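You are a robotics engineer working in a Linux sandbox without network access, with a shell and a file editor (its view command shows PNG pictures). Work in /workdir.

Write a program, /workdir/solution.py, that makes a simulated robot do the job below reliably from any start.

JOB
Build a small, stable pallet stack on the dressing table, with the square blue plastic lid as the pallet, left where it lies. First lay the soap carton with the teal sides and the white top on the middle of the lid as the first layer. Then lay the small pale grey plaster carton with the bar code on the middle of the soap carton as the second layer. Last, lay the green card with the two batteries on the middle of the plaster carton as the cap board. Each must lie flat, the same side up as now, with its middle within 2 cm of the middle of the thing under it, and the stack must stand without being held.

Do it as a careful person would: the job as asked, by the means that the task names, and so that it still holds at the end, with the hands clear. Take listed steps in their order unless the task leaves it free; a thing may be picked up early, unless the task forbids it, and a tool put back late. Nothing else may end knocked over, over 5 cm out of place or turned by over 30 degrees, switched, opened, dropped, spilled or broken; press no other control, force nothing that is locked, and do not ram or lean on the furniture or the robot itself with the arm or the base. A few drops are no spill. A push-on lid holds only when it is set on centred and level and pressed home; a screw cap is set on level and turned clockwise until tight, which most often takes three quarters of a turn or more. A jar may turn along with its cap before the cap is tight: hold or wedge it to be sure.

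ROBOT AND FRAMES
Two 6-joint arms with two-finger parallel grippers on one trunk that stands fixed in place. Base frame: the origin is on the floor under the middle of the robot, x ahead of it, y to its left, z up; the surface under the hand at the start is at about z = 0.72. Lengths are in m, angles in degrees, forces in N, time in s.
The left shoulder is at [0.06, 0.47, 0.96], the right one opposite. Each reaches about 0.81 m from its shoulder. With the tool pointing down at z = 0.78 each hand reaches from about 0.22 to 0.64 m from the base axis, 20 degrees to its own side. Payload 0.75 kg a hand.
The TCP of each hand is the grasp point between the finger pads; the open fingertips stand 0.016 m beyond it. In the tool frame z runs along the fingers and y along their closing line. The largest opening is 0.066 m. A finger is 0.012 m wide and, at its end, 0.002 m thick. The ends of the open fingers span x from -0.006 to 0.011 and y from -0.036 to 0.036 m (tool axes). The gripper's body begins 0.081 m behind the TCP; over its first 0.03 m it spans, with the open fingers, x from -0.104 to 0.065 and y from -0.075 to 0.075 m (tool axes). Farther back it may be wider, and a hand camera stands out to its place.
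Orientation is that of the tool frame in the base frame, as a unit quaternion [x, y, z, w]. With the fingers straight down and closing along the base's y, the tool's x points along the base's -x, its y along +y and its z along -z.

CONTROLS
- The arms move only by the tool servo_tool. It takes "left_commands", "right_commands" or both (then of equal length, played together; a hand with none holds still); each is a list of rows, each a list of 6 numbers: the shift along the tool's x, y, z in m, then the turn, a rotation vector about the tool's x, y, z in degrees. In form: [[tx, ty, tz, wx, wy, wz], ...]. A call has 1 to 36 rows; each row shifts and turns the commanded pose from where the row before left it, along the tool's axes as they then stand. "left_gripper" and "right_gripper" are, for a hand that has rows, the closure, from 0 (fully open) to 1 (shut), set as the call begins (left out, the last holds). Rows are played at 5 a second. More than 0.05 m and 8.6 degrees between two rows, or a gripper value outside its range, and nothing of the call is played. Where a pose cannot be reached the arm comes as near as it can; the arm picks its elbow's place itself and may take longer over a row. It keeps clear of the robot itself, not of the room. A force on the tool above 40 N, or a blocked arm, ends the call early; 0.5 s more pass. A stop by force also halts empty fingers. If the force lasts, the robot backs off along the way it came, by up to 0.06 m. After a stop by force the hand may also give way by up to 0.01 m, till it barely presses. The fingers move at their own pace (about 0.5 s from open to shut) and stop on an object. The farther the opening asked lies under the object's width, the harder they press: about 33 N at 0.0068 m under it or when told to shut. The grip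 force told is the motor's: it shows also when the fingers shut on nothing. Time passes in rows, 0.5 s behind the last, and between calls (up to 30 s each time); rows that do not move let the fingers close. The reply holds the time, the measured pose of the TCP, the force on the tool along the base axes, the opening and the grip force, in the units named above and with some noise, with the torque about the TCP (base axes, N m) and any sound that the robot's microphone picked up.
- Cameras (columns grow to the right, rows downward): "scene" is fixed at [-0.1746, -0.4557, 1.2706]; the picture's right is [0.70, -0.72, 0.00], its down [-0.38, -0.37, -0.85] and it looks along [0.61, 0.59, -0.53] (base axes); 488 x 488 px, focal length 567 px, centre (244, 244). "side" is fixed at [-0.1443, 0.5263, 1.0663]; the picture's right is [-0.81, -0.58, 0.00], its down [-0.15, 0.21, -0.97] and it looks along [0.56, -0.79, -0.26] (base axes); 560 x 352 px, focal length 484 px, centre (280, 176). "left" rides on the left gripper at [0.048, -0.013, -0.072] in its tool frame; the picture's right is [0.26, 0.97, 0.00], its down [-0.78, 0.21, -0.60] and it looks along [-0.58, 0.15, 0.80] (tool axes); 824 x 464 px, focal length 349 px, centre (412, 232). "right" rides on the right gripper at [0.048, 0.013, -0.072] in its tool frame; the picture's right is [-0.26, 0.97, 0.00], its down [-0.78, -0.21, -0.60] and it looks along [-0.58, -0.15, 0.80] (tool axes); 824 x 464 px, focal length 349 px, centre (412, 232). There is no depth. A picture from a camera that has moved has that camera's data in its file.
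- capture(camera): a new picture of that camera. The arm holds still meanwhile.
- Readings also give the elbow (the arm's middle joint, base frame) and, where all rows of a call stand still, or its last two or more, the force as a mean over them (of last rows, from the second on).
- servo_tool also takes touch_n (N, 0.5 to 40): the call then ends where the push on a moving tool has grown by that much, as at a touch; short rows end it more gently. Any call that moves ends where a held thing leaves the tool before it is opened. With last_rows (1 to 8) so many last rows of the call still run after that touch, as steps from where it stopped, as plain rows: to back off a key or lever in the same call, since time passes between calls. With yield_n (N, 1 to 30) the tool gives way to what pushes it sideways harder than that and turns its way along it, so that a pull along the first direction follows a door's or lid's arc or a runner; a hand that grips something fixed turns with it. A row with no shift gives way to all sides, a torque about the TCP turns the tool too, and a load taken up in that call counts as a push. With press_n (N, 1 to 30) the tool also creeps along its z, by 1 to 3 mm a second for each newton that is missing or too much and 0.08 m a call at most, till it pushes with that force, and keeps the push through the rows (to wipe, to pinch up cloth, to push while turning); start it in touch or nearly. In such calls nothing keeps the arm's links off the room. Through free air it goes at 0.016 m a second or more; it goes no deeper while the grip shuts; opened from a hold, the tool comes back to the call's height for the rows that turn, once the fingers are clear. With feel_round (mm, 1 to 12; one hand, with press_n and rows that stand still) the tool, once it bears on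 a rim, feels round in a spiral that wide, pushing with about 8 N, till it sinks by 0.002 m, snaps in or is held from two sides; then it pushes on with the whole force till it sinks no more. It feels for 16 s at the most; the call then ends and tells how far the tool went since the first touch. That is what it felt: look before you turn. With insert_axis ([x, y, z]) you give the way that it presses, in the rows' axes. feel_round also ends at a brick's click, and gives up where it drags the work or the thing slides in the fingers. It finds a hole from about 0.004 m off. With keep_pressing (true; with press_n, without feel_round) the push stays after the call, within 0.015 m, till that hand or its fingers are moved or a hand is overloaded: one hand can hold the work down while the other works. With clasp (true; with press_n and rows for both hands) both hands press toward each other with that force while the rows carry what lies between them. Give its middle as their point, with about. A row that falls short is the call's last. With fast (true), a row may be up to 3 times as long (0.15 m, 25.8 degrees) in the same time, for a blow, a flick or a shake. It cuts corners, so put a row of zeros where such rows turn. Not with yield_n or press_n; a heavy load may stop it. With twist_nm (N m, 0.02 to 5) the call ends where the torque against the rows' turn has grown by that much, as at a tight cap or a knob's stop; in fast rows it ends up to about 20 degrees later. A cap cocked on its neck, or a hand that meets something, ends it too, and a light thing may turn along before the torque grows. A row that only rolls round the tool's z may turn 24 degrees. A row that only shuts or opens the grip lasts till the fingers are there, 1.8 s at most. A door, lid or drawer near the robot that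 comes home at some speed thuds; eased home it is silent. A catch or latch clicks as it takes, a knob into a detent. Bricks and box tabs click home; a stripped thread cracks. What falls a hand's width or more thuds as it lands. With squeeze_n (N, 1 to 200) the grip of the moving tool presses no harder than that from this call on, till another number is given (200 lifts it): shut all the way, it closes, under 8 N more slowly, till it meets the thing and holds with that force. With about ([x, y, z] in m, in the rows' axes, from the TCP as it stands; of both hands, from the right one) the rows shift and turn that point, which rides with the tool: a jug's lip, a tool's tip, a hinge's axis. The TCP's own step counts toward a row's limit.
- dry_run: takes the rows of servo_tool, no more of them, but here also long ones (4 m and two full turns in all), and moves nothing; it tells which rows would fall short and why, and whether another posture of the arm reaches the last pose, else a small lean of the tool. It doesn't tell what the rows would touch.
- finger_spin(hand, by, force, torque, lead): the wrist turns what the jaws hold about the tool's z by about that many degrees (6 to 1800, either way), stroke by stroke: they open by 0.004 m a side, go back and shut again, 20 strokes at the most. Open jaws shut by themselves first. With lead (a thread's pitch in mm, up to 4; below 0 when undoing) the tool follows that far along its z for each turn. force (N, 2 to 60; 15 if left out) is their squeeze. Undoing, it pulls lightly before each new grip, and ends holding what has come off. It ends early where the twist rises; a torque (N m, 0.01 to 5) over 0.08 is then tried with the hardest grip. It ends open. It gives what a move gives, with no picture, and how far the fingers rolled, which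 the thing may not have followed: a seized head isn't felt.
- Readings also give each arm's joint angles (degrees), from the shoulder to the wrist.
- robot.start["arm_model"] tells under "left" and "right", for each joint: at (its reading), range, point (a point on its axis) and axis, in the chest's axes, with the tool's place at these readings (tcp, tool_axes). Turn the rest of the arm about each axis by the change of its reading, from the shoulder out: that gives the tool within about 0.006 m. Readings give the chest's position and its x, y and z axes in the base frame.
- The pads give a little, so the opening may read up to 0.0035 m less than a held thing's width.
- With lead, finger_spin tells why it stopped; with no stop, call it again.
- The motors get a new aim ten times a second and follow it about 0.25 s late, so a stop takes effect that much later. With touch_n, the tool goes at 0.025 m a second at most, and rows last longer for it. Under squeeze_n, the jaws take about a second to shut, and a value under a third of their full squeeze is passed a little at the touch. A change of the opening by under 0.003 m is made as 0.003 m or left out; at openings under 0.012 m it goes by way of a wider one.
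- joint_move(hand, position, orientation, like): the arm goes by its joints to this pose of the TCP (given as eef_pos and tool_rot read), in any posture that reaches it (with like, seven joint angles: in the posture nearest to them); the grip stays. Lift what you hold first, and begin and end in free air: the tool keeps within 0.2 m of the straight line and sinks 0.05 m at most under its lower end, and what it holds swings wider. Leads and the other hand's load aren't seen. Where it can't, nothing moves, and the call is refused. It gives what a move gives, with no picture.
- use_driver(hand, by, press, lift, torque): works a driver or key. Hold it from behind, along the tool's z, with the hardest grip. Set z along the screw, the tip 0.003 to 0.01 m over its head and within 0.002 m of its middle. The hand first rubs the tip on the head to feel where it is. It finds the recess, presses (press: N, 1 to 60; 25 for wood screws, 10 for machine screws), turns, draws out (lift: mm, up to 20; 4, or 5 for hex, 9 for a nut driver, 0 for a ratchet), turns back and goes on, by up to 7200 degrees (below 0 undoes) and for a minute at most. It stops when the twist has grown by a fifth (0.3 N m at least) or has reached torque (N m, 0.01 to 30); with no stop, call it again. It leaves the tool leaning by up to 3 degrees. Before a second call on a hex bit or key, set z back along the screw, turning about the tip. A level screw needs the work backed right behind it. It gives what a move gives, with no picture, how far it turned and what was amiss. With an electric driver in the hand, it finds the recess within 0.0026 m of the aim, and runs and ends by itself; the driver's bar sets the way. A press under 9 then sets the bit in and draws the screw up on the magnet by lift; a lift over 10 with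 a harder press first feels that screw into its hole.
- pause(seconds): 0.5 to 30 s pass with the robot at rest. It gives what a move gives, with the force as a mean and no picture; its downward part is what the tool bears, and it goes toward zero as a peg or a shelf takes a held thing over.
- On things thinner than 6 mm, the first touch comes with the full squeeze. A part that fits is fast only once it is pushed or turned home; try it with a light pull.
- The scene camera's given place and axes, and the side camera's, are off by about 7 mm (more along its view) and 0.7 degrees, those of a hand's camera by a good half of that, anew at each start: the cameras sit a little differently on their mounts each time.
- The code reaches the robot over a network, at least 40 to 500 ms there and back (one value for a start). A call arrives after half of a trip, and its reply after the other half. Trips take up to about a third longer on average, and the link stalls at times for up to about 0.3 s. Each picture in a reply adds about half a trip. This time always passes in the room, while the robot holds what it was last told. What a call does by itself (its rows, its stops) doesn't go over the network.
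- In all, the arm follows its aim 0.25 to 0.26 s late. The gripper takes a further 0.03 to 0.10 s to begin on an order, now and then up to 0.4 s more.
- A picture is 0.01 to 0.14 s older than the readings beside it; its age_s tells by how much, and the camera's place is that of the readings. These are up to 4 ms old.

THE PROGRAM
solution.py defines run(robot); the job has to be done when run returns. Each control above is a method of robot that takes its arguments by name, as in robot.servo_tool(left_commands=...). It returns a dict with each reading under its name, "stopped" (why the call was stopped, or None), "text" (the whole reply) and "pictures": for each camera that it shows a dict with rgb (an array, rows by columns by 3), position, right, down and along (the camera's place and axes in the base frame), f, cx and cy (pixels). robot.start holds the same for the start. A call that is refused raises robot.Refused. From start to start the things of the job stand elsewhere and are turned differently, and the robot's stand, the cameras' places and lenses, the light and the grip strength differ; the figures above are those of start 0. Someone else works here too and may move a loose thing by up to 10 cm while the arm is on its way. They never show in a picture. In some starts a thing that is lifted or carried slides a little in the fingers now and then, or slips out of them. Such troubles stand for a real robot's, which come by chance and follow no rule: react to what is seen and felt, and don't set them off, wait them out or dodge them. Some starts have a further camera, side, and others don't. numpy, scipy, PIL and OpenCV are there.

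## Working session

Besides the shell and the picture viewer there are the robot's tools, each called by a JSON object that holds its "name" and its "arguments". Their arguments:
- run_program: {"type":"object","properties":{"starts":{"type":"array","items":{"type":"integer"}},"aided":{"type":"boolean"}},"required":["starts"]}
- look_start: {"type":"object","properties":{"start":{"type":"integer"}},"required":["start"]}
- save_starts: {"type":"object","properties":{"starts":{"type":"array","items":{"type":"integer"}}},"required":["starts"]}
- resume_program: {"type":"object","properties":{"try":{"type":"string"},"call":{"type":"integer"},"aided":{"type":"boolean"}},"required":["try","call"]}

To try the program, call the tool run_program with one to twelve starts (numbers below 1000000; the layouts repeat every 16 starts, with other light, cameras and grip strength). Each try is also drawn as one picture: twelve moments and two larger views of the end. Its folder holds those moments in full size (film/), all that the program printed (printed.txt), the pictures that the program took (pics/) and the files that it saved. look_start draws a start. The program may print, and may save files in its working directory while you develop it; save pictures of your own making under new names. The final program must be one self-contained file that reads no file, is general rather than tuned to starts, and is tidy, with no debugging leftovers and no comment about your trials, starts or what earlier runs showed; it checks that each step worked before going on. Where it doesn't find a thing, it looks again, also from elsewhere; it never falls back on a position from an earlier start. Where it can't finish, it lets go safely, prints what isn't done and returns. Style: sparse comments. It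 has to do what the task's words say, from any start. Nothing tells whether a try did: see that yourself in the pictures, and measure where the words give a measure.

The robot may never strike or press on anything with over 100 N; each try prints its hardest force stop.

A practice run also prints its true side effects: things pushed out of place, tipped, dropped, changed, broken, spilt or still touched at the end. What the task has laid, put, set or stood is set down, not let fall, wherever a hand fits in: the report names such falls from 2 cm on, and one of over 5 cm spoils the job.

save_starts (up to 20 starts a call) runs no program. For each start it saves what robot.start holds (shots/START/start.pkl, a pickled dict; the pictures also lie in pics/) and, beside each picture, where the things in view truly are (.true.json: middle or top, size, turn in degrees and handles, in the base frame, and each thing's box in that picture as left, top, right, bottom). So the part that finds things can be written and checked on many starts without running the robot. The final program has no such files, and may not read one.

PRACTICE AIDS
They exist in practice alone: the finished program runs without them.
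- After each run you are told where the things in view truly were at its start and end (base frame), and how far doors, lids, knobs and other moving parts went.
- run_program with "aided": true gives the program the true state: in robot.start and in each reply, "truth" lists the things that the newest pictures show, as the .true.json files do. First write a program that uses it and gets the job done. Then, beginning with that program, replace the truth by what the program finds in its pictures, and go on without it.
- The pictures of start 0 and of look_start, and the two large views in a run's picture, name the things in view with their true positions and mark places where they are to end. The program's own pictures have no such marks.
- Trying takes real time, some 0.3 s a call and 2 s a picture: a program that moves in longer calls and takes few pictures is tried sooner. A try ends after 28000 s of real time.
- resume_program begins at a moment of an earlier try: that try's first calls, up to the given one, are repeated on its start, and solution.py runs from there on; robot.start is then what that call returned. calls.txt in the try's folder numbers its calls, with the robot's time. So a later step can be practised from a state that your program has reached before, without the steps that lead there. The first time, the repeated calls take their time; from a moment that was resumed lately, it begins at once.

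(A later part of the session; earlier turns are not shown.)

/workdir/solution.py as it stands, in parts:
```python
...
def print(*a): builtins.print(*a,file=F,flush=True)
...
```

```bash
cd /workdir; ls; ls dev runs; cat dev/vis.py
```

```text
dev
pics
runs
shots
solution.py
start0
dev:
aided1.py
data.py
err.pkl
fcal.py
fing.py
kin.py
lag.py
lc.pkl
left.png
m.py
mont.py
o.png
ov.py
raw.py
right.png
sc0.png
sc1.png
show.py
side.png
summ.py
t1.py
t2.py
t3.py
t4.py
tr.py
vis.py

runs:
002_start0
003_start0
004_start1
005_start16
005_start18
005_start19
005_start20
005_start21
005_start22
005_start24
005_start29
import cv2
import numpy as np
from scipy.spatial.transform import Rotation as Rot

TABLE = 0.72
UP = np.array([0.0, 0.0, 1.0])
OPEN = 0.066


def pose(R=None, p=(0, 0, 0)):
    T = np.eye(4)
    if R is not None:
        T[:3, :3] = R
    T[:3, 3] = p
    return T


def flat(x, y, z, yaw):
    return pose(Rot.from_euler("z", yaw, degrees=True).as_matrix(), (x, y, z))


def yaw_of(T):
    return np.degrees(np.arctan2(T[1, 0] - T[0, 1], T[0, 0] + T[1, 1]))


def tilt_of(T):
    return np.degrees(np.arccos(np.clip(T[2, 2], -1, 1)))


def apply(T, P):
    return np.asarray(P) @ np.swapaxes(T[..., :3, :3], -1, -2) + T[..., None, :3, 3]


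def ramp(x, lo, hi):
    return np.clip((x - lo) / (hi - lo), 0, 1)


inv = np.linalg.inv

# Colour change across an outline, outward, in (brightness, green - red, blue - green).
ANY, DARKER, LIGHTER = (0, 0, 0), (-1, 0, 0), (1, 0, 0)
LESS_GREEN, LESS_BLUE = (0, -0.85, 0.5), (-0.3, -0.8, -0.5)
TO_GREEN, TO_VIOLET = (-0.5, 0.6, -0.6), (-0.6, -0.35, 0.7)


class Shape:
    """Edges and coloured patches of a thing; the origin is the middle of its underside."""

    def __init__(self, size):
        self.size = np.array(size)
        self.edges, self.patches = [], []

    def edge(self, points, face, other, change=ANY, weight=1.0):
        P = np.array(points, float)
        self.edges.append((P, np.gradient(P, axis=0), face, other, change, weight))

    def line(self, a, b, face, other, change=ANY, weight=1.0):
        n = max(3, round(np.linalg.norm(np.subtract(b, a)) / 0.007))
        self.edge(np.linspace(a, b, 2 * n + 1)[1::2], face, other, change, weight)

    def patch(self, colour, middle, u, v, weight=1.0):
        P = [np.add(middle, a * np.array(u) + b * np.array(v))
             for a in np.linspace(-1, 1, 5) for b in np.linspace(-1, 1, 4)]
        self.patches.append((colour, np.array(P), np.cross(u, v), weight))

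    def finish(self):
        P, T, F, G, change, weight = zip(*self.edges)
        self.group = np.repeat(np.arange(len(P)), [len(p) for p in P])
        self.points, self.tangents = np.vstack(P), np.vstack(T)
        self.faces = np.array([F, G], float)[:, self.group]
        self.change, self.weight = np.array(change, float), np.array(weight)
        self.member = np.eye(len(P), dtype=np.float32)[self.group]
        self.middle = UP * self.size[2] / 2
        self.corners = np.array([[x, y, z] for x in (-0.5, 0.5) for y in (-0.5, 0.5) for z in (0, 1)]) * self.size
        return self


def sides(length, width):
    c = np.array([[1, -1, 0], [1, 1, 0], [-1, 1, 0], [-1, -1, 0]]) * [length / 2, width / 2, 0]
    normals = np.array([[1, 0, 0], [0, 1, 0], [-1, 0, 0], [0, -1, 0]])
    return [(c[i], c[(i + 1) % 4], normals[i], normals[(i + 1) % 4]) for i in range(4)]


def carton(size, top, side, change):
    s = Shape(size)
    rise = UP * size[2]
    for a, b, normal, following in sides(*size[:2]):
        s.line(a + rise, b + rise, UP, normal, change)
        s.line(a, b, normal, -UP, weight=0.6)
        s.line(b, b + rise, normal, following, weight=0.5)
        s.patch(side, (a + b + rise) / 2, 0.42 * (b - a), 0.3 * rise, 0.7)
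    s.patch(top, rise, (0.44 * size[0], 0, 0), (0, 0.42 * size[1], 0))
    return s.finish()


def food_lid(half=0.053, power=5.0, top=0.009, inner=0.045, low=0.0):
    s = Shape((0.106, 0.106, 0.009))
    for part in range(12):
        angle = np.radians(30 * part + np.linspace(-12, 12, 5))
        ray = np.c_[np.cos(angle), np.sin(angle), 0 * angle]
        ring = ray / (abs(ray) ** power).sum(1, keepdims=True) ** (1 / power)
        out = np.cross(ring[-1] - ring[0], UP)
        s.edge(half * ring + top * UP, -out, -out, LESS_BLUE)
        s.edge(half * ring + low * UP, out, out, LESS_BLUE)
        s.edge(inner * ring + top * UP, UP, UP, LIGHTER, 0.3)
    s.patch("blue", (0, 0, 0.008), (0.043, 0, 0), (0, 0.043, 0))
    return s.finish()


def battery_card(z=0.001, band=0.031, end=-0.009, side=0.0175, high=0.012, y=0.0028):
    s = Shape((0.106, 0.056, 0.016))
    for inset, change, weight in ((0, LESS_GREEN, 1), (0.006, DARKER, 0.3), (0.008, LIGHTER, 0.3)):
        for a, b, _, _ in sides(0.106 - inset, 0.056 - inset):
            if a[0] > 0 and b[0] > 0:
                s.line(a + z * UP, a + (0, 0.009, z), UP, UP, change, weight)
                s.line(b + (0, -0.006, z), b + z * UP, UP, UP, change, weight)
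            else:
                s.line(a + z * UP, b + z * UP, UP, UP, change, weight)
    for sign in (-1, 1):
        s.line((band, y + sign * 0.0073 - 0.004, 0.015), (band, y + sign * 0.0073 + 0.004, 0.015), UP, UP, TO_VIOLET)
        s.line((0.02 + sign * 0.021, y + sign * side, high), (0.02 - sign * 0.021, y + sign * side, high),
               (0, -sign, 0.15), (0, -sign, 0.15), TO_GREEN, 0.3)
    s.line((end, y + 0.012, 0.002), (end, y - 0.012, 0.002), (-1, 0, 0), (-1, 0, 0), TO_GREEN)
    s.patch("green", (-0.032, 0, z), (0.018, 0, 0), (0, 0.026, 0))
    s.patch("pale", (0.013, y, 0.012), (0.015, 0, 0), (0, 0.011, 0), 2.0)
    return s.finish()


def finger_outline(gap):
    """Outer edge, tip and inner edge of both fingers, in the tool frame."""
    out = []
    for s in (-1, 1):
        heel, toe = np.array([[0.0083, s * (gap / 2 + 0.0018), 0.0163], [-0.0016, s * gap / 2, 0.0163]])
        out.append((heel + (0.0062, s * 0.0124, -0.03), heel, toe, toe + (-0.0104, s * 0.0028, -0.03)))
    return out


def fingers(gap):
    s = Shape((0, 0, 0))
    for (a, heel, toe, b), order in zip(finger_outline(gap), (-1, 1)):
        for p, q, n in ((a, heel, 12), ((heel[0], toe[1], toe[2]), toe, 6), (toe, b, 12)):
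            s.edge(np.linspace(p, q, n + 2)[1:-1][::order], -UP, -UP, LIGHTER)
    return s.finish()


SHAPES = {
    "lid": food_lid(),
    "soap": carton((0.088, 0.052, 0.035), "teal top", "teal", ANY),
    "plaster": carton((0.060, 0.047, 0.018), "print", "black", DARKER),
    "card": battery_card(),
}


class View:
    """A picture, with the camera's pose T in the frame in which things are measured."""

    def __init__(self, picture):
        self.rgb = picture["rgb"]
        self.f = picture["f"]
        self.centre = np.array([picture["cx"], picture["cy"]]) - 0.5
        axes = np.array([picture["right"], picture["down"], picture["along"]]).T
        self.T = pose(Rot.from_matrix(axes).as_matrix(), picture["position"])
        r, g, b = np.moveaxis(self.rgb.astype(np.float32), 2, 0)
        self.colours = np.dstack([(r + g + b) / 3, g - r, b - g])
        self.valid = np.zeros(r.shape, np.float32)
        self.valid[3:-3, 3:-3] = 1
        self.cache = {}

    def gradient(self, blur):
        if blur not in self.cache:
            smooth = cv2.GaussianBlur(self.colours, (0, 0), blur) * np.float32(np.hypot(blur, 1) * 2.5 / 8)
            self.cache[blur] = cv2.Sobel(smooth, -1, 1, 0), cv2.Sobel(smooth, -1, 0, 1)
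        return self.cache[blur]

    def colour(self, name):
        if name not in self.cache:
            light, gr, bg = np.moveaxis(cv2.GaussianBlur(self.colours, (0, 0), 0.8), 2, 0)
            hue = np.degrees(np.arctan2(bg, gr))
            strength = np.hypot(gr, bg) / (light + 40)
            tinted = ramp(strength, 0.06, 0.14)
            grey = ramp(strength, 0.22, 0.12)
            teal = tinted * ramp(hue, -30, -15) * ramp(hue, 42, 28)
            self.cache.update({
                "blue": ramp(strength, 0.1, 0.25) * ramp(hue, -5, 10) * ramp(hue, 65, 50) * ramp(light, 50, 90),
                "teal": teal,
                "teal top": np.maximum(teal, 0.8 * grey * ramp(light, 170, 230)),
                "green": tinted * ramp(hue, -62, -52) * ramp(hue, -12, -24),
                "pale": ramp(strength, 0.3, 0.18) * ramp(light, 80, 130),
                "print": grey * ramp(light, 70, 120),
                "black": ramp(light, 75, 45),
            })
        return self.cache[name]

    def project(self, Q):
        return Q[..., :2] / np.maximum(Q[..., 2:], 0.005) * self.f + self.centre

    def pixels(self, P):
        return self.project(apply(inv(self.T), P))

    def hide(self, P, margin=4):
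        hull = cv2.convexHull(np.clip(self.pixels(P), -5000, 5000).astype(np.int32))
        cv2.fillConvexPoly(self.valid, hull, 0)
        cv2.polylines(self.valid, [hull], True, 0, 2 * margin)


def sample(image, uv):
    uv = np.ascontiguousarray(uv, np.float32)
    return cv2.remap(image, uv, None, cv2.INTER_LINEAR, borderMode=cv2.BORDER_CONSTANT)


def moved(T, shape, steps, eye):
    """T shifted along x, y and the line of sight and turned about the thing's middle."""
    middle = apply(T, [shape.middle])[0]
    sight = (middle - eye) / np.linalg.norm(middle - eye)
    out = np.tile(np.eye(4), (len(steps), 1, 1))
    out[:, :3, :3] = Rot.from_rotvec(steps[:, 3:]).as_matrix() @ T[:3, :3]
    out[:, :3, 3] = middle + steps[:, :3] @ [(1, 0, 0), (0, 1, 0), sight] - out[:, :3, :3] @ shape.middle
    return out


def outline(view, shape, poses):
    """Pixels, outward normals, lengths and facing of the edge samples for each pose."""
    C = (inv(view.T) @ poses).astype(np.float32)
    turn = np.swapaxes(C[:, :3, :3], 1, 2)
    Q = shape.points.astype(np.float32) @ turn + C[:, None, :3, 3]
    D = shape.tangents.astype(np.float32) @ turn
    depth = np.maximum(Q[..., 2:], 0.005)
    t = (D[..., :2] - Q[..., :2] / depth * D[..., 2:]) / depth * view.f
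    length = np.hypot(t[..., 0], t[..., 1]) + 1e-6
    eye = -(turn @ C[:, :3, 3:])[..., 0]
    facing = np.maximum(*(eye @ F.T - (F * shape.points).sum(1) for F in shape.faces)) > 0
    return view.project(Q), np.stack([-t[..., 1], t[..., 0]], -1) / length[..., None], length, facing


def across(view, blur, uv, normal):
    gx, gy = view.gradient(blur)
    return sample(gx, uv) * normal[..., :1] + sample(gy, uv) * normal[..., 1:]


def edge_match(view, shape, poses, blur):
    uv, normal, length, facing = outline(view, shape, poses)
    seen = (facing * sample(view.valid, uv)).astype(np.float32)
    count = seen @ shape.member
    mean = shape.member.T @ (across(view, blur, uv, normal) * seen[..., None]) / (count[..., None] + 0.5)
    step = np.where(shape.change.any(1), np.maximum((mean * shape.change).sum(2), 0), np.linalg.norm(mean, axis=2))
    weight = np.sqrt(length) * shape.weight[shape.group]
    shown = (seen * weight) @ shape.member
    return (shown * step / (step + 20)).sum(1), shown.sum(1), (facing * weight).sum(1)


def colour_match(view, shape, poses):
    C = inv(view.T) @ poses
    good = total = 0
    for name, P, normal, weight in shape.patches:
        Q = apply(C, P)
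        area = np.maximum(-((C[:, :3, :3] @ normal) * Q[:, 0]).sum(1), 0) / np.linalg.norm(Q[:, 0], axis=1)
        uv = view.project(Q)
        seen = sample(view.valid, uv)
        good = good + weight * area * (seen * sample(view.colour(name), uv) + 0.4 * (1 - seen)).mean(1)
        total = total + weight * area
    return good / (total + 1e-12) if shape.patches else np.ones(len(poses))


def match(view, shape, poses, blur):
    good, shown, whole = edge_match(view, shape, poses, blur)
    edges = (good + 0.3 * (whole - shown)) / (whole + 1e-6)
    return edges * (0.25 + 0.75 * colour_match(view, shape, poses))


def pixel_size(view, shape, T):
    return max(apply(inv(view.T) @ T, [shape.middle])[0, 2], 0.03) / view.f


def blur_for(pixels):
    return float(2 ** np.clip(np.round(np.log2(max(pixels, 1e-3))), 0, 3))


def climb(view, shape, T, spread, prior, rounds=7, count=350):
    """Cross-entropy search for the best match near T."""
    random = np.random.default_rng(0)
    lever = np.linalg.norm(shape.size[:2]) / 2
    scale = pixel_size(view, shape, T)
    mean, cov = np.zeros(6), np.diag(np.square(spread))
    for _ in range(rounds):
        blur = blur_for(0.45 * np.sqrt(cov[0, 0] / 2 + cov[1, 1] / 2 + 0.3 * lever ** 2 * cov[5, 5]) / scale)
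        steps = mean + random.standard_normal((count, 6)) @ np.linalg.cholesky(cov + 1e-14 * np.eye(6)).T
        steps[0] = mean
        score = match(view, shape, moved(T, shape, steps, view.T[:3, 3]), blur)
        score -= 0.006 * np.square(steps / prior).sum(1)
        best = steps[np.argsort(-score)[:count // 12]]
        mean, cov = best[:count // 25].mean(0), 0.8 * np.cov(best.T) + 0.2 * cov
    return moved(T, shape, mean[None], view.T[:3, 3])[0]


def edge_offsets(view, shape, T, reach):
    """How far each edge sample lies from the edge that the picture shows."""
    uv, normal, _, facing = (a[0] for a in outline(view, shape, T[None]))
    offsets = np.arange(-reach, reach + 0.1, 0.25)
    strip = uv[:, None] + offsets[:, None] * normal[:, None]
    seen = facing & (sample(view.valid, strip).min(1) > 0.5)
    G = across(view, 0.8, strip, normal[:, None]) * seen[:, None, None]
    mean = shape.member.T @ (G * np.exp(-0.5 * (2 * offsets / reach) ** 2)[:, None]).sum(1)
    way = np.where(shape.change.any(1)[:, None], shape.change, mean / (np.linalg.norm(mean, axis=1)[:, None] + 1e-6))
    response = (G * way[shape.group][:, None]).sum(2)
    peak = np.clip(response.argmax(1), 1, len(offsets) - 2)
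    a, b, c = (response[np.arange(len(uv)), peak + i] for i in (-1, 0, 1))
    weight = seen * (b >= a) * (b >= c) * ramp(b, 4, 20)
    shift = offsets[peak] + 0.25 * np.clip(0.5 * (a - c) / np.minimum(a - 2 * b + c, -1e-6), -1, 1)
    return uv, normal, shift, weight, seen, facing


def polish(view, shape, T, anchor, prior):
    """Least squares on the edges, held towards `anchor`. Returns the pose and its information."""
    eye = view.T[:3, 3]
    probe = 1e-4 * np.eye(6)
    for reach in (3, 2.5, 2, 2, 2):
        uv, normal, shift, weight, _, _ = edge_offsets(view, shape, T, reach)
        J = ((view.pixels(apply(moved(T, shape, probe, eye), shape.points)) - view.pixels(apply(T, shape.points)))
             * normal).sum(2).T / 1e-4
        a, b = apply(anchor, [shape.middle])[0], apply(T, [shape.middle])[0]
        sight = (b - eye) / np.linalg.norm(b - eye)
        pull = np.r_[np.linalg.solve(np.array([(1, 0, 0), (0, 1, 0), sight]).T, a - b),
                     Rot.from_matrix(anchor[:3, :3] @ T[:3, :3].T).as_rotvec()]
        step = np.zeros(6)
        for _ in range(4):
            w = weight * shape.weight[shape.group] / (1 + ((shift - J @ step) / 0.7) ** 2)
            information = J.T @ (J * w[:, None])
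            step = np.linalg.solve(information + np.diag(prior ** -2.0), J.T @ (w * shift) + pull / prior ** 2)
        T = moved(T, shape, step[None], eye)[0]
    return T, information


def spreads(shift, depth, tilt, yaw):
    return np.array([shift, shift, depth, *np.radians([tilt, tilt, yaw])])


def calibrate_mount(view, mount, gap):
    """The camera's pose in the tool frame, from where the fingers stand in its picture."""
    shape, keep = fingers(gap), view.T
    shape.size, shape.middle = np.array([0.05, 0.05, 0]), mount[:3, 3] + 0.001 * mount[:3, 2]
    view.T = mount
    prior = spreads(0.004, 0.005, 0.25, 0.25)
    T = climb(view, shape, np.eye(4), prior, prior, 10, 600)
    T, _ = polish(view, shape, T, np.eye(4), prior)
    _, _, shift, weight, seen, _ = edge_offsets(view, shape, T, 2)
    view.T = keep
    return inv(T) @ mount, float((weight * (abs(shift) < 1)).mean())


def hide_fingers(view, tool, gap):
    for a, heel, toe, b in finger_outline(gap):
        far = [heel + 2.0 * (a - heel), toe + 2.4 * (b - toe), a + (0.012, 0, -0.02)]
        view.hide(apply(tool, [heel, toe] + far))
```

```bash
cd /workdir; cat solution.py; cat dev/data.py dev/t1.py dev/mont.py dev/show.py
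```

```text
import numpy as np, pickle, time, itertools
from scipy.spatial.transform import Rotation as Rot

TABLE=0.72
UP=np.array([0,0,1.])
NAMES={'lid':'food box lid','soap':'soap box','plaster':'plaster box','card':'battery pack'}
H={'lid':0.009,'soap':0.035,'plaster':0.018,'card':0.016}
GRIP={'soap':(0,0.010,0.052,0.066,8),'plaster':(0,0.004,0.047,0.066,6),'card':(0.018,0.004,0.034,0.049,8)}
LOG=[]
F=open("notes.txt","w")
import builtins
def print(*a): builtins.print(*a,file=F,flush=True)
def rz(a): return Rot.from_euler('z',a,degrees=True).as_matrix()
def down(yaw,tilt=0,lean=0):
    return Rot.from_euler('ZYX',[yaw,-tilt,lean],degrees=True).as_matrix()@np.diag([-1.,1,-1])
def pose(R,p):
    T=np.eye(4); T[:3,:3]=R; T[:3,3]=p; return T
def up(T,d):
    T=T.copy(); T[2,3]+=d; return T
def back(T,x,z): return T@pose(np.eye(3),[x,0,-z])

class Arm:
    def __init__(s,robot,h):
        s.robot,s.h=robot,h
        m=robot.start['arm_model'][h]; P=np.array(m['point'])
        s.sh=P[1]+robot.start['chest position']
        s.l1,s.l2,s.l3=[np.linalg.norm(a) for a in (P[3]-P[1],P[5]-P[3],m['tcp']-P[5])]
        s.take(robot.start); s.cmd=s.read.copy()
    def take(s,r):
        s.r=r; s.read=pose(Rot.from_quat(r[s.h+'_tool_rot']).as_matrix(),r[s.h+'_eef_pos'])
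    def joints(s,T):
        v=T[:3,3]-s.l3*T[:3,2]-s.sh; d=np.linalg.norm(v); r=np.hypot(v[0],v[1])
        if d>0.588 or r<0.15: return None
        el=np.arctan2(v[2],r)
        upper=np.pi/2-el-np.arccos((s.l1**2+d*d-s.l2**2)/(2*s.l1*d))
        fore=np.pi/2-el+np.arccos((s.l2**2+d*d-s.l1**2)/(2*s.l2*d))
        u=np.array([v[0],v[1],0])/r; t=np.array([-u[1],u[0],0])
        a=np.sin(fore)*u+np.cos(fore)*UP; b=np.cos(fore)*u-np.sin(fore)*UP
        z=T[:3,2]; q5=np.arctan2(z@t,z@b); q6=np.arccos(z@a)
        t2=np.cos(q5)*t-np.sin(q5)*b
        q7=np.arctan2(np.cross(t2,T[:3,1])@z,t2@T[:3,1])
        q=np.degrees([np.arctan2(u[1],u[0]),upper,fore-upper,q5,q6,q7])
        if q[1]>78 or not 20<q[4]<120 or abs(q[5])>160: return None
        return q
    def move(s,T,step=0.025,hold=0,**k):
        A=s.cmd
        def az(T): v=T[:3,3]-s.sh; return np.degrees(np.arctan2(v[1],v[0]))
        def eul(T):
            e=Rot.from_matrix(T[:3,:3]@np.diag([-1.,1,-1])).as_euler('ZYX',degrees=True)
            e[0]=(e[0]-az(T)+180)%360-180+az(T); return e
        e0,e1=eul(A),eul(T)
        n=int(max(1,np.ceil(np.linalg.norm(T[:3,3]-A[:3,3])/step),np.ceil(np.abs(e1-e0).sum()/8)))
        rows=[];C=A
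        for i in range(1,n+1):
            e=e0+(e1-e0)*i/n
            N=pose(down(e[0],-e[1],e[2]),A[:3,3]+(T[:3,3]-A[:3,3])*i/n)
            D=np.linalg.inv(C)@N; C=N
            rows.append([float(x) for x in np.r_[D[:3,3],Rot.from_matrix(D[:3,:3]).as_rotvec(degrees=True)]])
        rows+=[[0.]*6]*hold
        for i in range(0,len(rows),36):
            r=s.robot.servo_tool(**{s.h+'_commands':rows[i:i+36]},**k)
            LOG.append(dict(r,hand=s.h,cmd=T.copy(),kw=k))
            s.take(r)
            if r['stopped']: print('STOP',r['stopped'])
        s.cmd=T.copy()
    def settle(s,T,tol=0.0015,n=4,**k):
        errs=[]
        for i in range(n):
            C=pose(T[:3,:3]@s.read[:3,:3].T@s.cmd[:3,:3],T[:3,3]+s.cmd[:3,3]-s.read[:3,3])
            s.move(C,**k)
            e=s.read[:3,3]-T[:3,3]; errs.append((e*1e3).round(1).tolist())
            if np.linalg.norm(e)<tol: break
        print('  settle',errs,'F',s.r[s.h+'_force'])
    def grip(s,gap,**k):
        s.move(s.cmd,hold=2,**{s.h+'_gripper':float(np.clip(1-gap/0.066,0,1))},**k)
        print('  grip',gap,s.r[s.h+'_finger_gap'],s.r[s.h+'_finger_force'])

def run(robot):
    arms={h:Arm(robot,h) for h in('left','right')}
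    W={}
    def learn(r):
        for t in r['truth']:
            for k,n in NAMES.items():
                if t['name']==n:
                    T=pose(rz(t['yaw']),np.array(t['centre'])-[0,0,H[k]/2])
                    if k in W and np.linalg.norm(W[k][:3,3]-T[:3,3])>0.002: print('   moved',k,t['centre'],t['yaw'],t['tilt'])
                    W[k]=T
    def cap(c,tag):
        r=robot.capture(camera=c); learn(r)
        r=dict(r,tag=tag,read={h:a.r for h,a in arms.items()}); LOG.append(r)
    learn(robot.start); LOG.append(dict(robot.start,tag='start'))
    def grasps(k):
        off,tip=GRIP[k][:2]
        for flip,tilt,lean in itertools.product((0,180),(0,10,20,30,-10,-20),(0,-8,8)):
            R=down(flip,tilt,lean)
            low=min((R@[x,y,0.016])[2] for x in(-.006,.011) for y in(-GRIP[k][2]/2,GRIP[k][2]/2))
            yield abs(tilt)/20+abs(lean)/5,pose(R,[off,0,tip-low])
    def ok(a,T):
        q=a.joints(T)
        return None if q is None or a.joints(back(T,0.02,0.08)) is None else abs(q[5])/200
    def direct(k,A,Bs):
        best=None
        for h,a in arms.items():
            for c,G in grasps(k):
                c1=ok(a,A@G)
                if c1 is None: continue
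                for cb,B in Bs:
                    c2=ok(a,B@G)
                    if c2 is not None and (best is None or c+c1+c2+cb<best[0]): best=(c+c1+c2+cb,h,G,B)
        return best
    def goals(k,u):
        U=W[u]; out=[]
        for y in range(0,360,15):
            c=abs((y-45+45)%90-45)/30 if u=='lid' else abs((y+90)%180-90)/90
            out.append((c,U@pose(rz(y),[0,0,H[u]])@pose(np.eye(3),[-0.005*(k=='card'),0,0])))
        return out
    def park(h):
        a=arms[h]; s=1 if h=='left' else -1
        if a.cmd[2,3]<0.88: a.move(up(back(a.cmd,0,0.03),0.86-a.cmd[2,3]))
        a.move(pose(down(-s*35),[0.33,s*0.30,0.93]),step=0.04)
    for k,u in(('soap','lid'),('plaster','soap'),('card','plaster')):
        for attempt in range(4):
            cap('scene','plan '+k)
            Bs=goals(k,u)
            if np.linalg.norm(W[k][:3,3]-Bs[0][1][:3,3])<0.018: break
            best=direct(k,W[k],Bs); relay=False
            if best is None or best[0]>3:
                alt=None
                for x in(0.35,0.38,0.41):
                    for y in np.arange(-0.06,0.13,0.03):
                        if any(np.hypot(x-W[o][0,3],y-W[o][1,3])<(0.125 if o=='lid' else 0.1) for o in W if o!=k): continue
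                        for yaw in(-45,45,90,270,135,225):
                            M=pose(rz(yaw),[x,y,TABLE]); b=direct(k,M,Bs[::3])
                            a=b and direct(k,W[k],[(0,M)])
                            if a and(alt is None or a[0]+b[0]<alt[0]): alt=(a[0]+b[0],)+a[1:]
                if alt and(best is None or alt[0]+1.5<best[0]): best=alt; relay=True
            if best is None: print('no plan',k); break
            c,h,G,B=best; a=arms[h]; o='left' if h=='right' else 'right'
            print(k,'hand',h,'cost',round(c,2),'relay',relay,'G',Rot.from_matrix(G[:3,:3]@np.diag([-1.,1,-1])).as_euler('ZYX',degrees=True).round(),'B',B[:3,3].round(3))
            park(o)
            if a.cmd[2,3]<0.84: a.move(up(back(a.cmd,0,0.03),0.84-a.cmd[2,3]))
            off,tip,w,gap,sq=GRIP[k]
            for i in range(3):
                A=W[k].copy()
                a.move(back(A@G,0.04 if k=='card' else 0.025,0.09),**{h+'_gripper':1-gap/0.066})
                cap(h,'look '+k)
                if np.linalg.norm(A[:3,3]-W[k][:3,3])<0.005: break
            a.settle(back(W[k]@G,0,0.04),n=2); cap(h,'near '+k)
            a.settle(W[k]@G,step=0.01); cap(h,'at '+k)
            a.grip(0,squeeze_n=sq); cap(h,'shut '+k)
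            T=W[k]@G
            a.move(up(T,0.04),step=0.01); cap(h,'lifted '+k)
            if not relay: B=min((b for _,b in goals(k,u)),key=lambda b:np.abs(b-B).sum())
            z=max(T[2,3],(B@G)[2,3])+0.04
            P=B@G; d=T[:3,3]-P[:3,3]; d[2]=0
            Q=up(P,z-P[2,3]); Q[:3,3]+=d*min(1,0.1/np.linalg.norm(d))
            a.move(up(T,z-T[2,3])); a.move(Q,step=0.02); cap(h,'before '+k); cap('scene','before '+k)
            print('  gap',a.r[h+'_finger_gap'])
            if a.r[h+'_finger_gap']<w-0.01:
                a.grip(0.066); park(h); continue
            if not relay: B=min((b for _,b in goals(k,u)),key=lambda b:np.abs(b-B).sum())
            P=B@G
            a.move(up(P,0.04),step=0.02); cap(h,'over '+k); cap(o,'watch '+k)
            a.settle(up(P,0.012),n=2,step=0.01); cap(h,'low '+k)
            a.settle(up(P,-0.002),n=3,step=0.005); cap(h,'down '+k)
            a.grip(0.066 if k!='card' else 0.055); cap(h,'open '+k)
            a.move(back(a.cmd,0,0.06),step=0.01)
            a.move(back(P,0.03,0.10)); cap(h,'check '+k)
    park('left'); park('right'); cap('scene','end')
    for r in LOG:
        if 'read' in r: r['read']={h:{a:b for a,b in v.items() if a.startswith(h)} for h,v in r['read'].items()}
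    pickle.dump(LOG,open('log.pkl','wb'))
import pickle,glob,numpy as np
NAMES={'food box lid':'lid','soap box':'soap','plaster box':'plaster','battery pack':'card'}
def frames(run):
    L=pickle.load(open(run+'/log.pkl','rb')); W={}; out=[]
    for r in L:
        if 'tag' not in r: continue
        seen={NAMES[t['name']]:t for t in r['truth'] if t['name'] in NAMES}; W.update(seen)
        for c,p in r['pictures'].items():
            rd=(r['read'][c] if 'read' in r else r) if c in('left','right') else None
            out.append(dict(tag=r['tag'],cam=c,pic=p,truth=dict(W),seen=set(seen),read=rd,run=run))
    return out
import sys; sys.path.insert(0,'dev')
from data import *; from vis import *; from mont import mont
import time
H={k:s.size[2] for k,s in SHAPES.items()}
def tpose(k,t): return flat(t['centre'][0],t['centre'][1],t['centre'][2]-H[k]/2,t['yaw'])
def draw(im,v,s,T,col=(0,0,255)):
    uv,n,l,f=(a[0] for a in outline(v,s,T[None]))
    for u,ok,val in zip(uv,f,sample(v.valid,uv[None])[0]):
        if ok and abs(u).max()<3000: cv2.circle(im,(int(u[0]*8),int(u[1]*8)),12,col if val>.5 else (0,255,255),-1,cv2.LINE_AA,3)
def tool(f):
    c=f['cam']; r=f['read']; return pose(Rot.from_quat(r[c+'_tool_rot']).as_matrix(),r[c+'_eef_pos']),r[c+'_finger_gap']
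def prep(run):
    F=frames(run); M={}
    for f in F:
        v=f['view']=View(f['pic']); c=f['cam']
        if f['read']:
            T,gap=tool(f); f['tool']=T; f['gap']=gap
            if c not in M: M[c],q=calibrate_mount(v,inv(T)@v.T,gap); print(run,c,(M[c][:3,3]*1e3).round(1),round(q,2))
            v.T=T@M[c]; hide_fingers(v,T,gap)
    return F
if __name__=='__main__':
    F=prep(sys.argv[1]); ims=[]
    for f in F:
        if not f['read'] or f['tag'].split()[0] not in sys.argv[2].split(','): continue
        v=f['view']; im=v.rgb[...,::-1].copy(); im[v.valid<.5]//=2; im[v.valid<.5,2]+=60
        k=f['tag'].split()[1]
        for k in [k]+(['lid'] if k!='lid' and 'lid' in f['seen'] else []):
            s=SHAPES[k]; T0=tpose(k,f['truth'][k]); t=time.time()
            pr=spreads(.015,.012,4,6)
            T=climb(v,s,T0,spreads(.01,.008,3,4),pr,9); T,I=polish(v,s,T,T0,pr)
            draw(im,v,s,T)
            print(f['tag'],f['cam'],k,((T[:3,3]-T0[:3,3])*1e3).round(1),Rot.from_matrix(T[:3,:3]@T0[:3,:3].T).as_rotvec(degrees=True).round(1),match(v,s,T[None],1.).round(2),round(time.time()-t,2))
        ims.append(im); v.cache={}
    mont(ims,'dev/o.png',4,495)
import sys,cv2,numpy as np,glob
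def mont(files,out,cols=3,w=660):
    ims=[]
    for f in files:
        im=cv2.imread(f) if isinstance(f,str) else f
        h=int(w*464/824)
        s=min(w/im.shape[1],h/im.shape[0])
        im=cv2.resize(im,None,fx=s,fy=s,interpolation=cv2.INTER_AREA)
        c=np.zeros((h,w,3),np.uint8); c[:min(h,im.shape[0]),:min(w,im.shape[1])]=im[:h,:w]
        if isinstance(f,str): cv2.putText(c,f.split('/')[-1],(5,h-8),0,0.5,(0,255,255),1)
        ims.append(c)
    while len(ims)%cols: ims.append(np.zeros_like(ims[0]))
    cv2.imwrite(out,np.vstack([np.hstack(ims[i:i+cols]) for i in range(0,len(ims),cols)]))
if __name__=='__main__':
    mont(sys.argv[3:],sys.argv[1],int(sys.argv[2]),1980//int(sys.argv[2]))
import pickle,sys,cv2,numpy as np
sys.path.insert(0,'dev')
from mont import mont
L=pickle.load(open(sys.argv[1]+'/log.pkl','rb'))
tags=sys.argv[2].split(',')
ims=[]
for r in L:
    if r.get('tag','').split(' ')[0] in tags:
        for c,p in r['pictures'].items():
            if c=='scene' and 'scene' not in tags: continue
            im=p['rgb'][...,::-1].copy(); cv2.putText(im,r['tag']+' '+c,(5,450),0,0.9,(0,255,255),2); ims.append(im)
mont(ims,'dev/o.png',int(sys.argv[3]),1980//int(sys.argv[3]))
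```

```bash
cd /workdir; python3 dev/mont.py dev/o.png 4 shots/{0,1,2,3,4,5,6,7,8,9,10,11,12,13,14,15}/pics/000_scene.png 2>&1 | tail -1; python3 - <<'E'
import cv2,numpy as np
ims=[cv2.imread(f'shots/{i}/pics/000_scene.png') for i in range(16)]
print([i.shape for i in ims])
ims=[cv2.resize(i,(488,488)) for i in ims]
cv2.imwrite('dev/o.png',np.vstack([np.hstack(ims[i:i+4]) for i in range(0,16,4)]))
E
cat shots/3/pics/000_scene.true.json | head -60; ls runs/005_start16
```

```text
[(488, 488, 3), (488, 488, 3), (488, 488, 3), (488, 488, 3), (488, 488, 3), (488, 488, 3), (488, 488, 3), (488, 488, 3), (488, 488, 3), (488, 488, 3), (488, 488, 3), (488, 488, 3), (488, 488, 3), (488, 488, 3), (488, 488, 3), (488, 488, 3)]
{"time_s": 0.0, "things": [{"name": "soap box", "centre": [0.308, 0.164, 0.737], "size": [0.088, 0.052, 0.035], "yaw": -90.0, "tilt": 0, "foot_top_z": [0.72, 0.755], "box": [239, 357, 301, 427]}, {"name": "food box lid", "centre": [0.415, -0.173, 0.724], "size": [0.106, 0.106, 0.009], "yaw": 53.0, "tilt": 0, "foot_top_z": [0.72, 0.729], "box": [77, 266, 140, 315]}, {"name": "plaster box", "centre": [0.463, 0.052, 0.729], "size": [0.06, 0.047, 0.018], "yaw": 150.0, "tilt": 0, "foot_top_z": [0.72, 0.738], "box": [126, 377, 167, 414]}, {"name": "battery pack", "centre": [0.347, -0.344, 0.728], "size": [0.106, 0.056, 0.016], "yaw": 0.0, "tilt": 0, "foot_top_z": [0.72, 0.736], "box": [72, 204, 130, 241]}, {"name": "toner cap", "centre": [0.588, -0.166, 0.844], "size": [0.02, 0.02, 0.032], "yaw": -40.0, "tilt": 0, "foot_top_z": [0.828, 0.86]}, {"name": "toner bottle", "centre": [0.588, -0.166, 0.79], "size": [0.028, 0.028, 0.133], "yaw": -40.0, "tilt": 0, "foot_top_z": [0.724, 0.857], "box": [0, 304, 27, 348]}, {"name": "eye cream jar lid", "centre": [0.606, -0.213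, 0.762], "size": [0.056, 0.056, 0.015], "yaw": -90.0, "tilt": 0, "foot_top_z": [0.754, 0.769]}, {"name": "baby oil cap", "centre": [0.674, -0.217, 0.837], "size": [0.03, 0.03, 0.027], "yaw": -82.0, "tilt": 0, "foot_top_z": [0.823, 0.85]}, {"name": "coral lip tint cap", "centre": [0.6, -0.087, 0.804], "size": [0.018, 0.018, 0.042], "yaw": -78.0, "tilt": 0, "foot_top_z": [0.783, 0.825], "box": [0, 341, 25, 369]}, {"name": "violet perfume cap", "centre": [0.64, -0.163, 0.788], "size": [0.016, 0.016, 0.018], "yaw": -40.0, "tilt": 0, "foot_top_z": [0.779, 0.797]}, {"name": "sun cream tube", "centre": [0.612, -0.131, 0.779], "size": [0.044, 0.026, 0.09], "yaw": 105.0, "tilt": 180, "foot_top_z": [0.734, 0.824], "box": [0, 338, 10, 365]}, {"name": "eye cream jar", "centre": [0.606, -0.213, 0.745], "size": [0.058, 0.058, 0.042], "yaw": -90.0, "tilt": 0, "foot_top_z": [0.724, 0.766]}, {"name": "powder compact lid", "centre": [0.614, -0.287, 0.739], "handles": [[0.578, -0.287, 0.739]], "moves": "turns", "axis": [0.0, 1.0, 0.0], "pivot": [0.648, -0.287, 0.736], "now": -0.0, "shut_open": [0.0, 110.0]}, {"name": "serum cap", "centre": [0.657, -0.093, 0.81], "size": [0.02, 0.02, 0.026], "yaw": -160.0, "tilt": 0, "foot_top_z": [0.797, 0.823]}, {"name": "powder compact", "centre": [0.614, -0.287, 0.729], "size": [0.068, 0.068, 0.011], "yaw": -90.0, "tilt": 0, "foot_top_z": [0.724, 0.735]}, {"name": "violet perfume", "centre": [0.64, -0.163, 0.759], "size": [0.024, 0.024, 0.07], "yaw": -40.0, "tilt": 0, "foot_top_z": [0.724, 0.794]}]}calls.txt
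film
film.png
log.pkl
notes.txt
pics
printed.txt
solution.py
```

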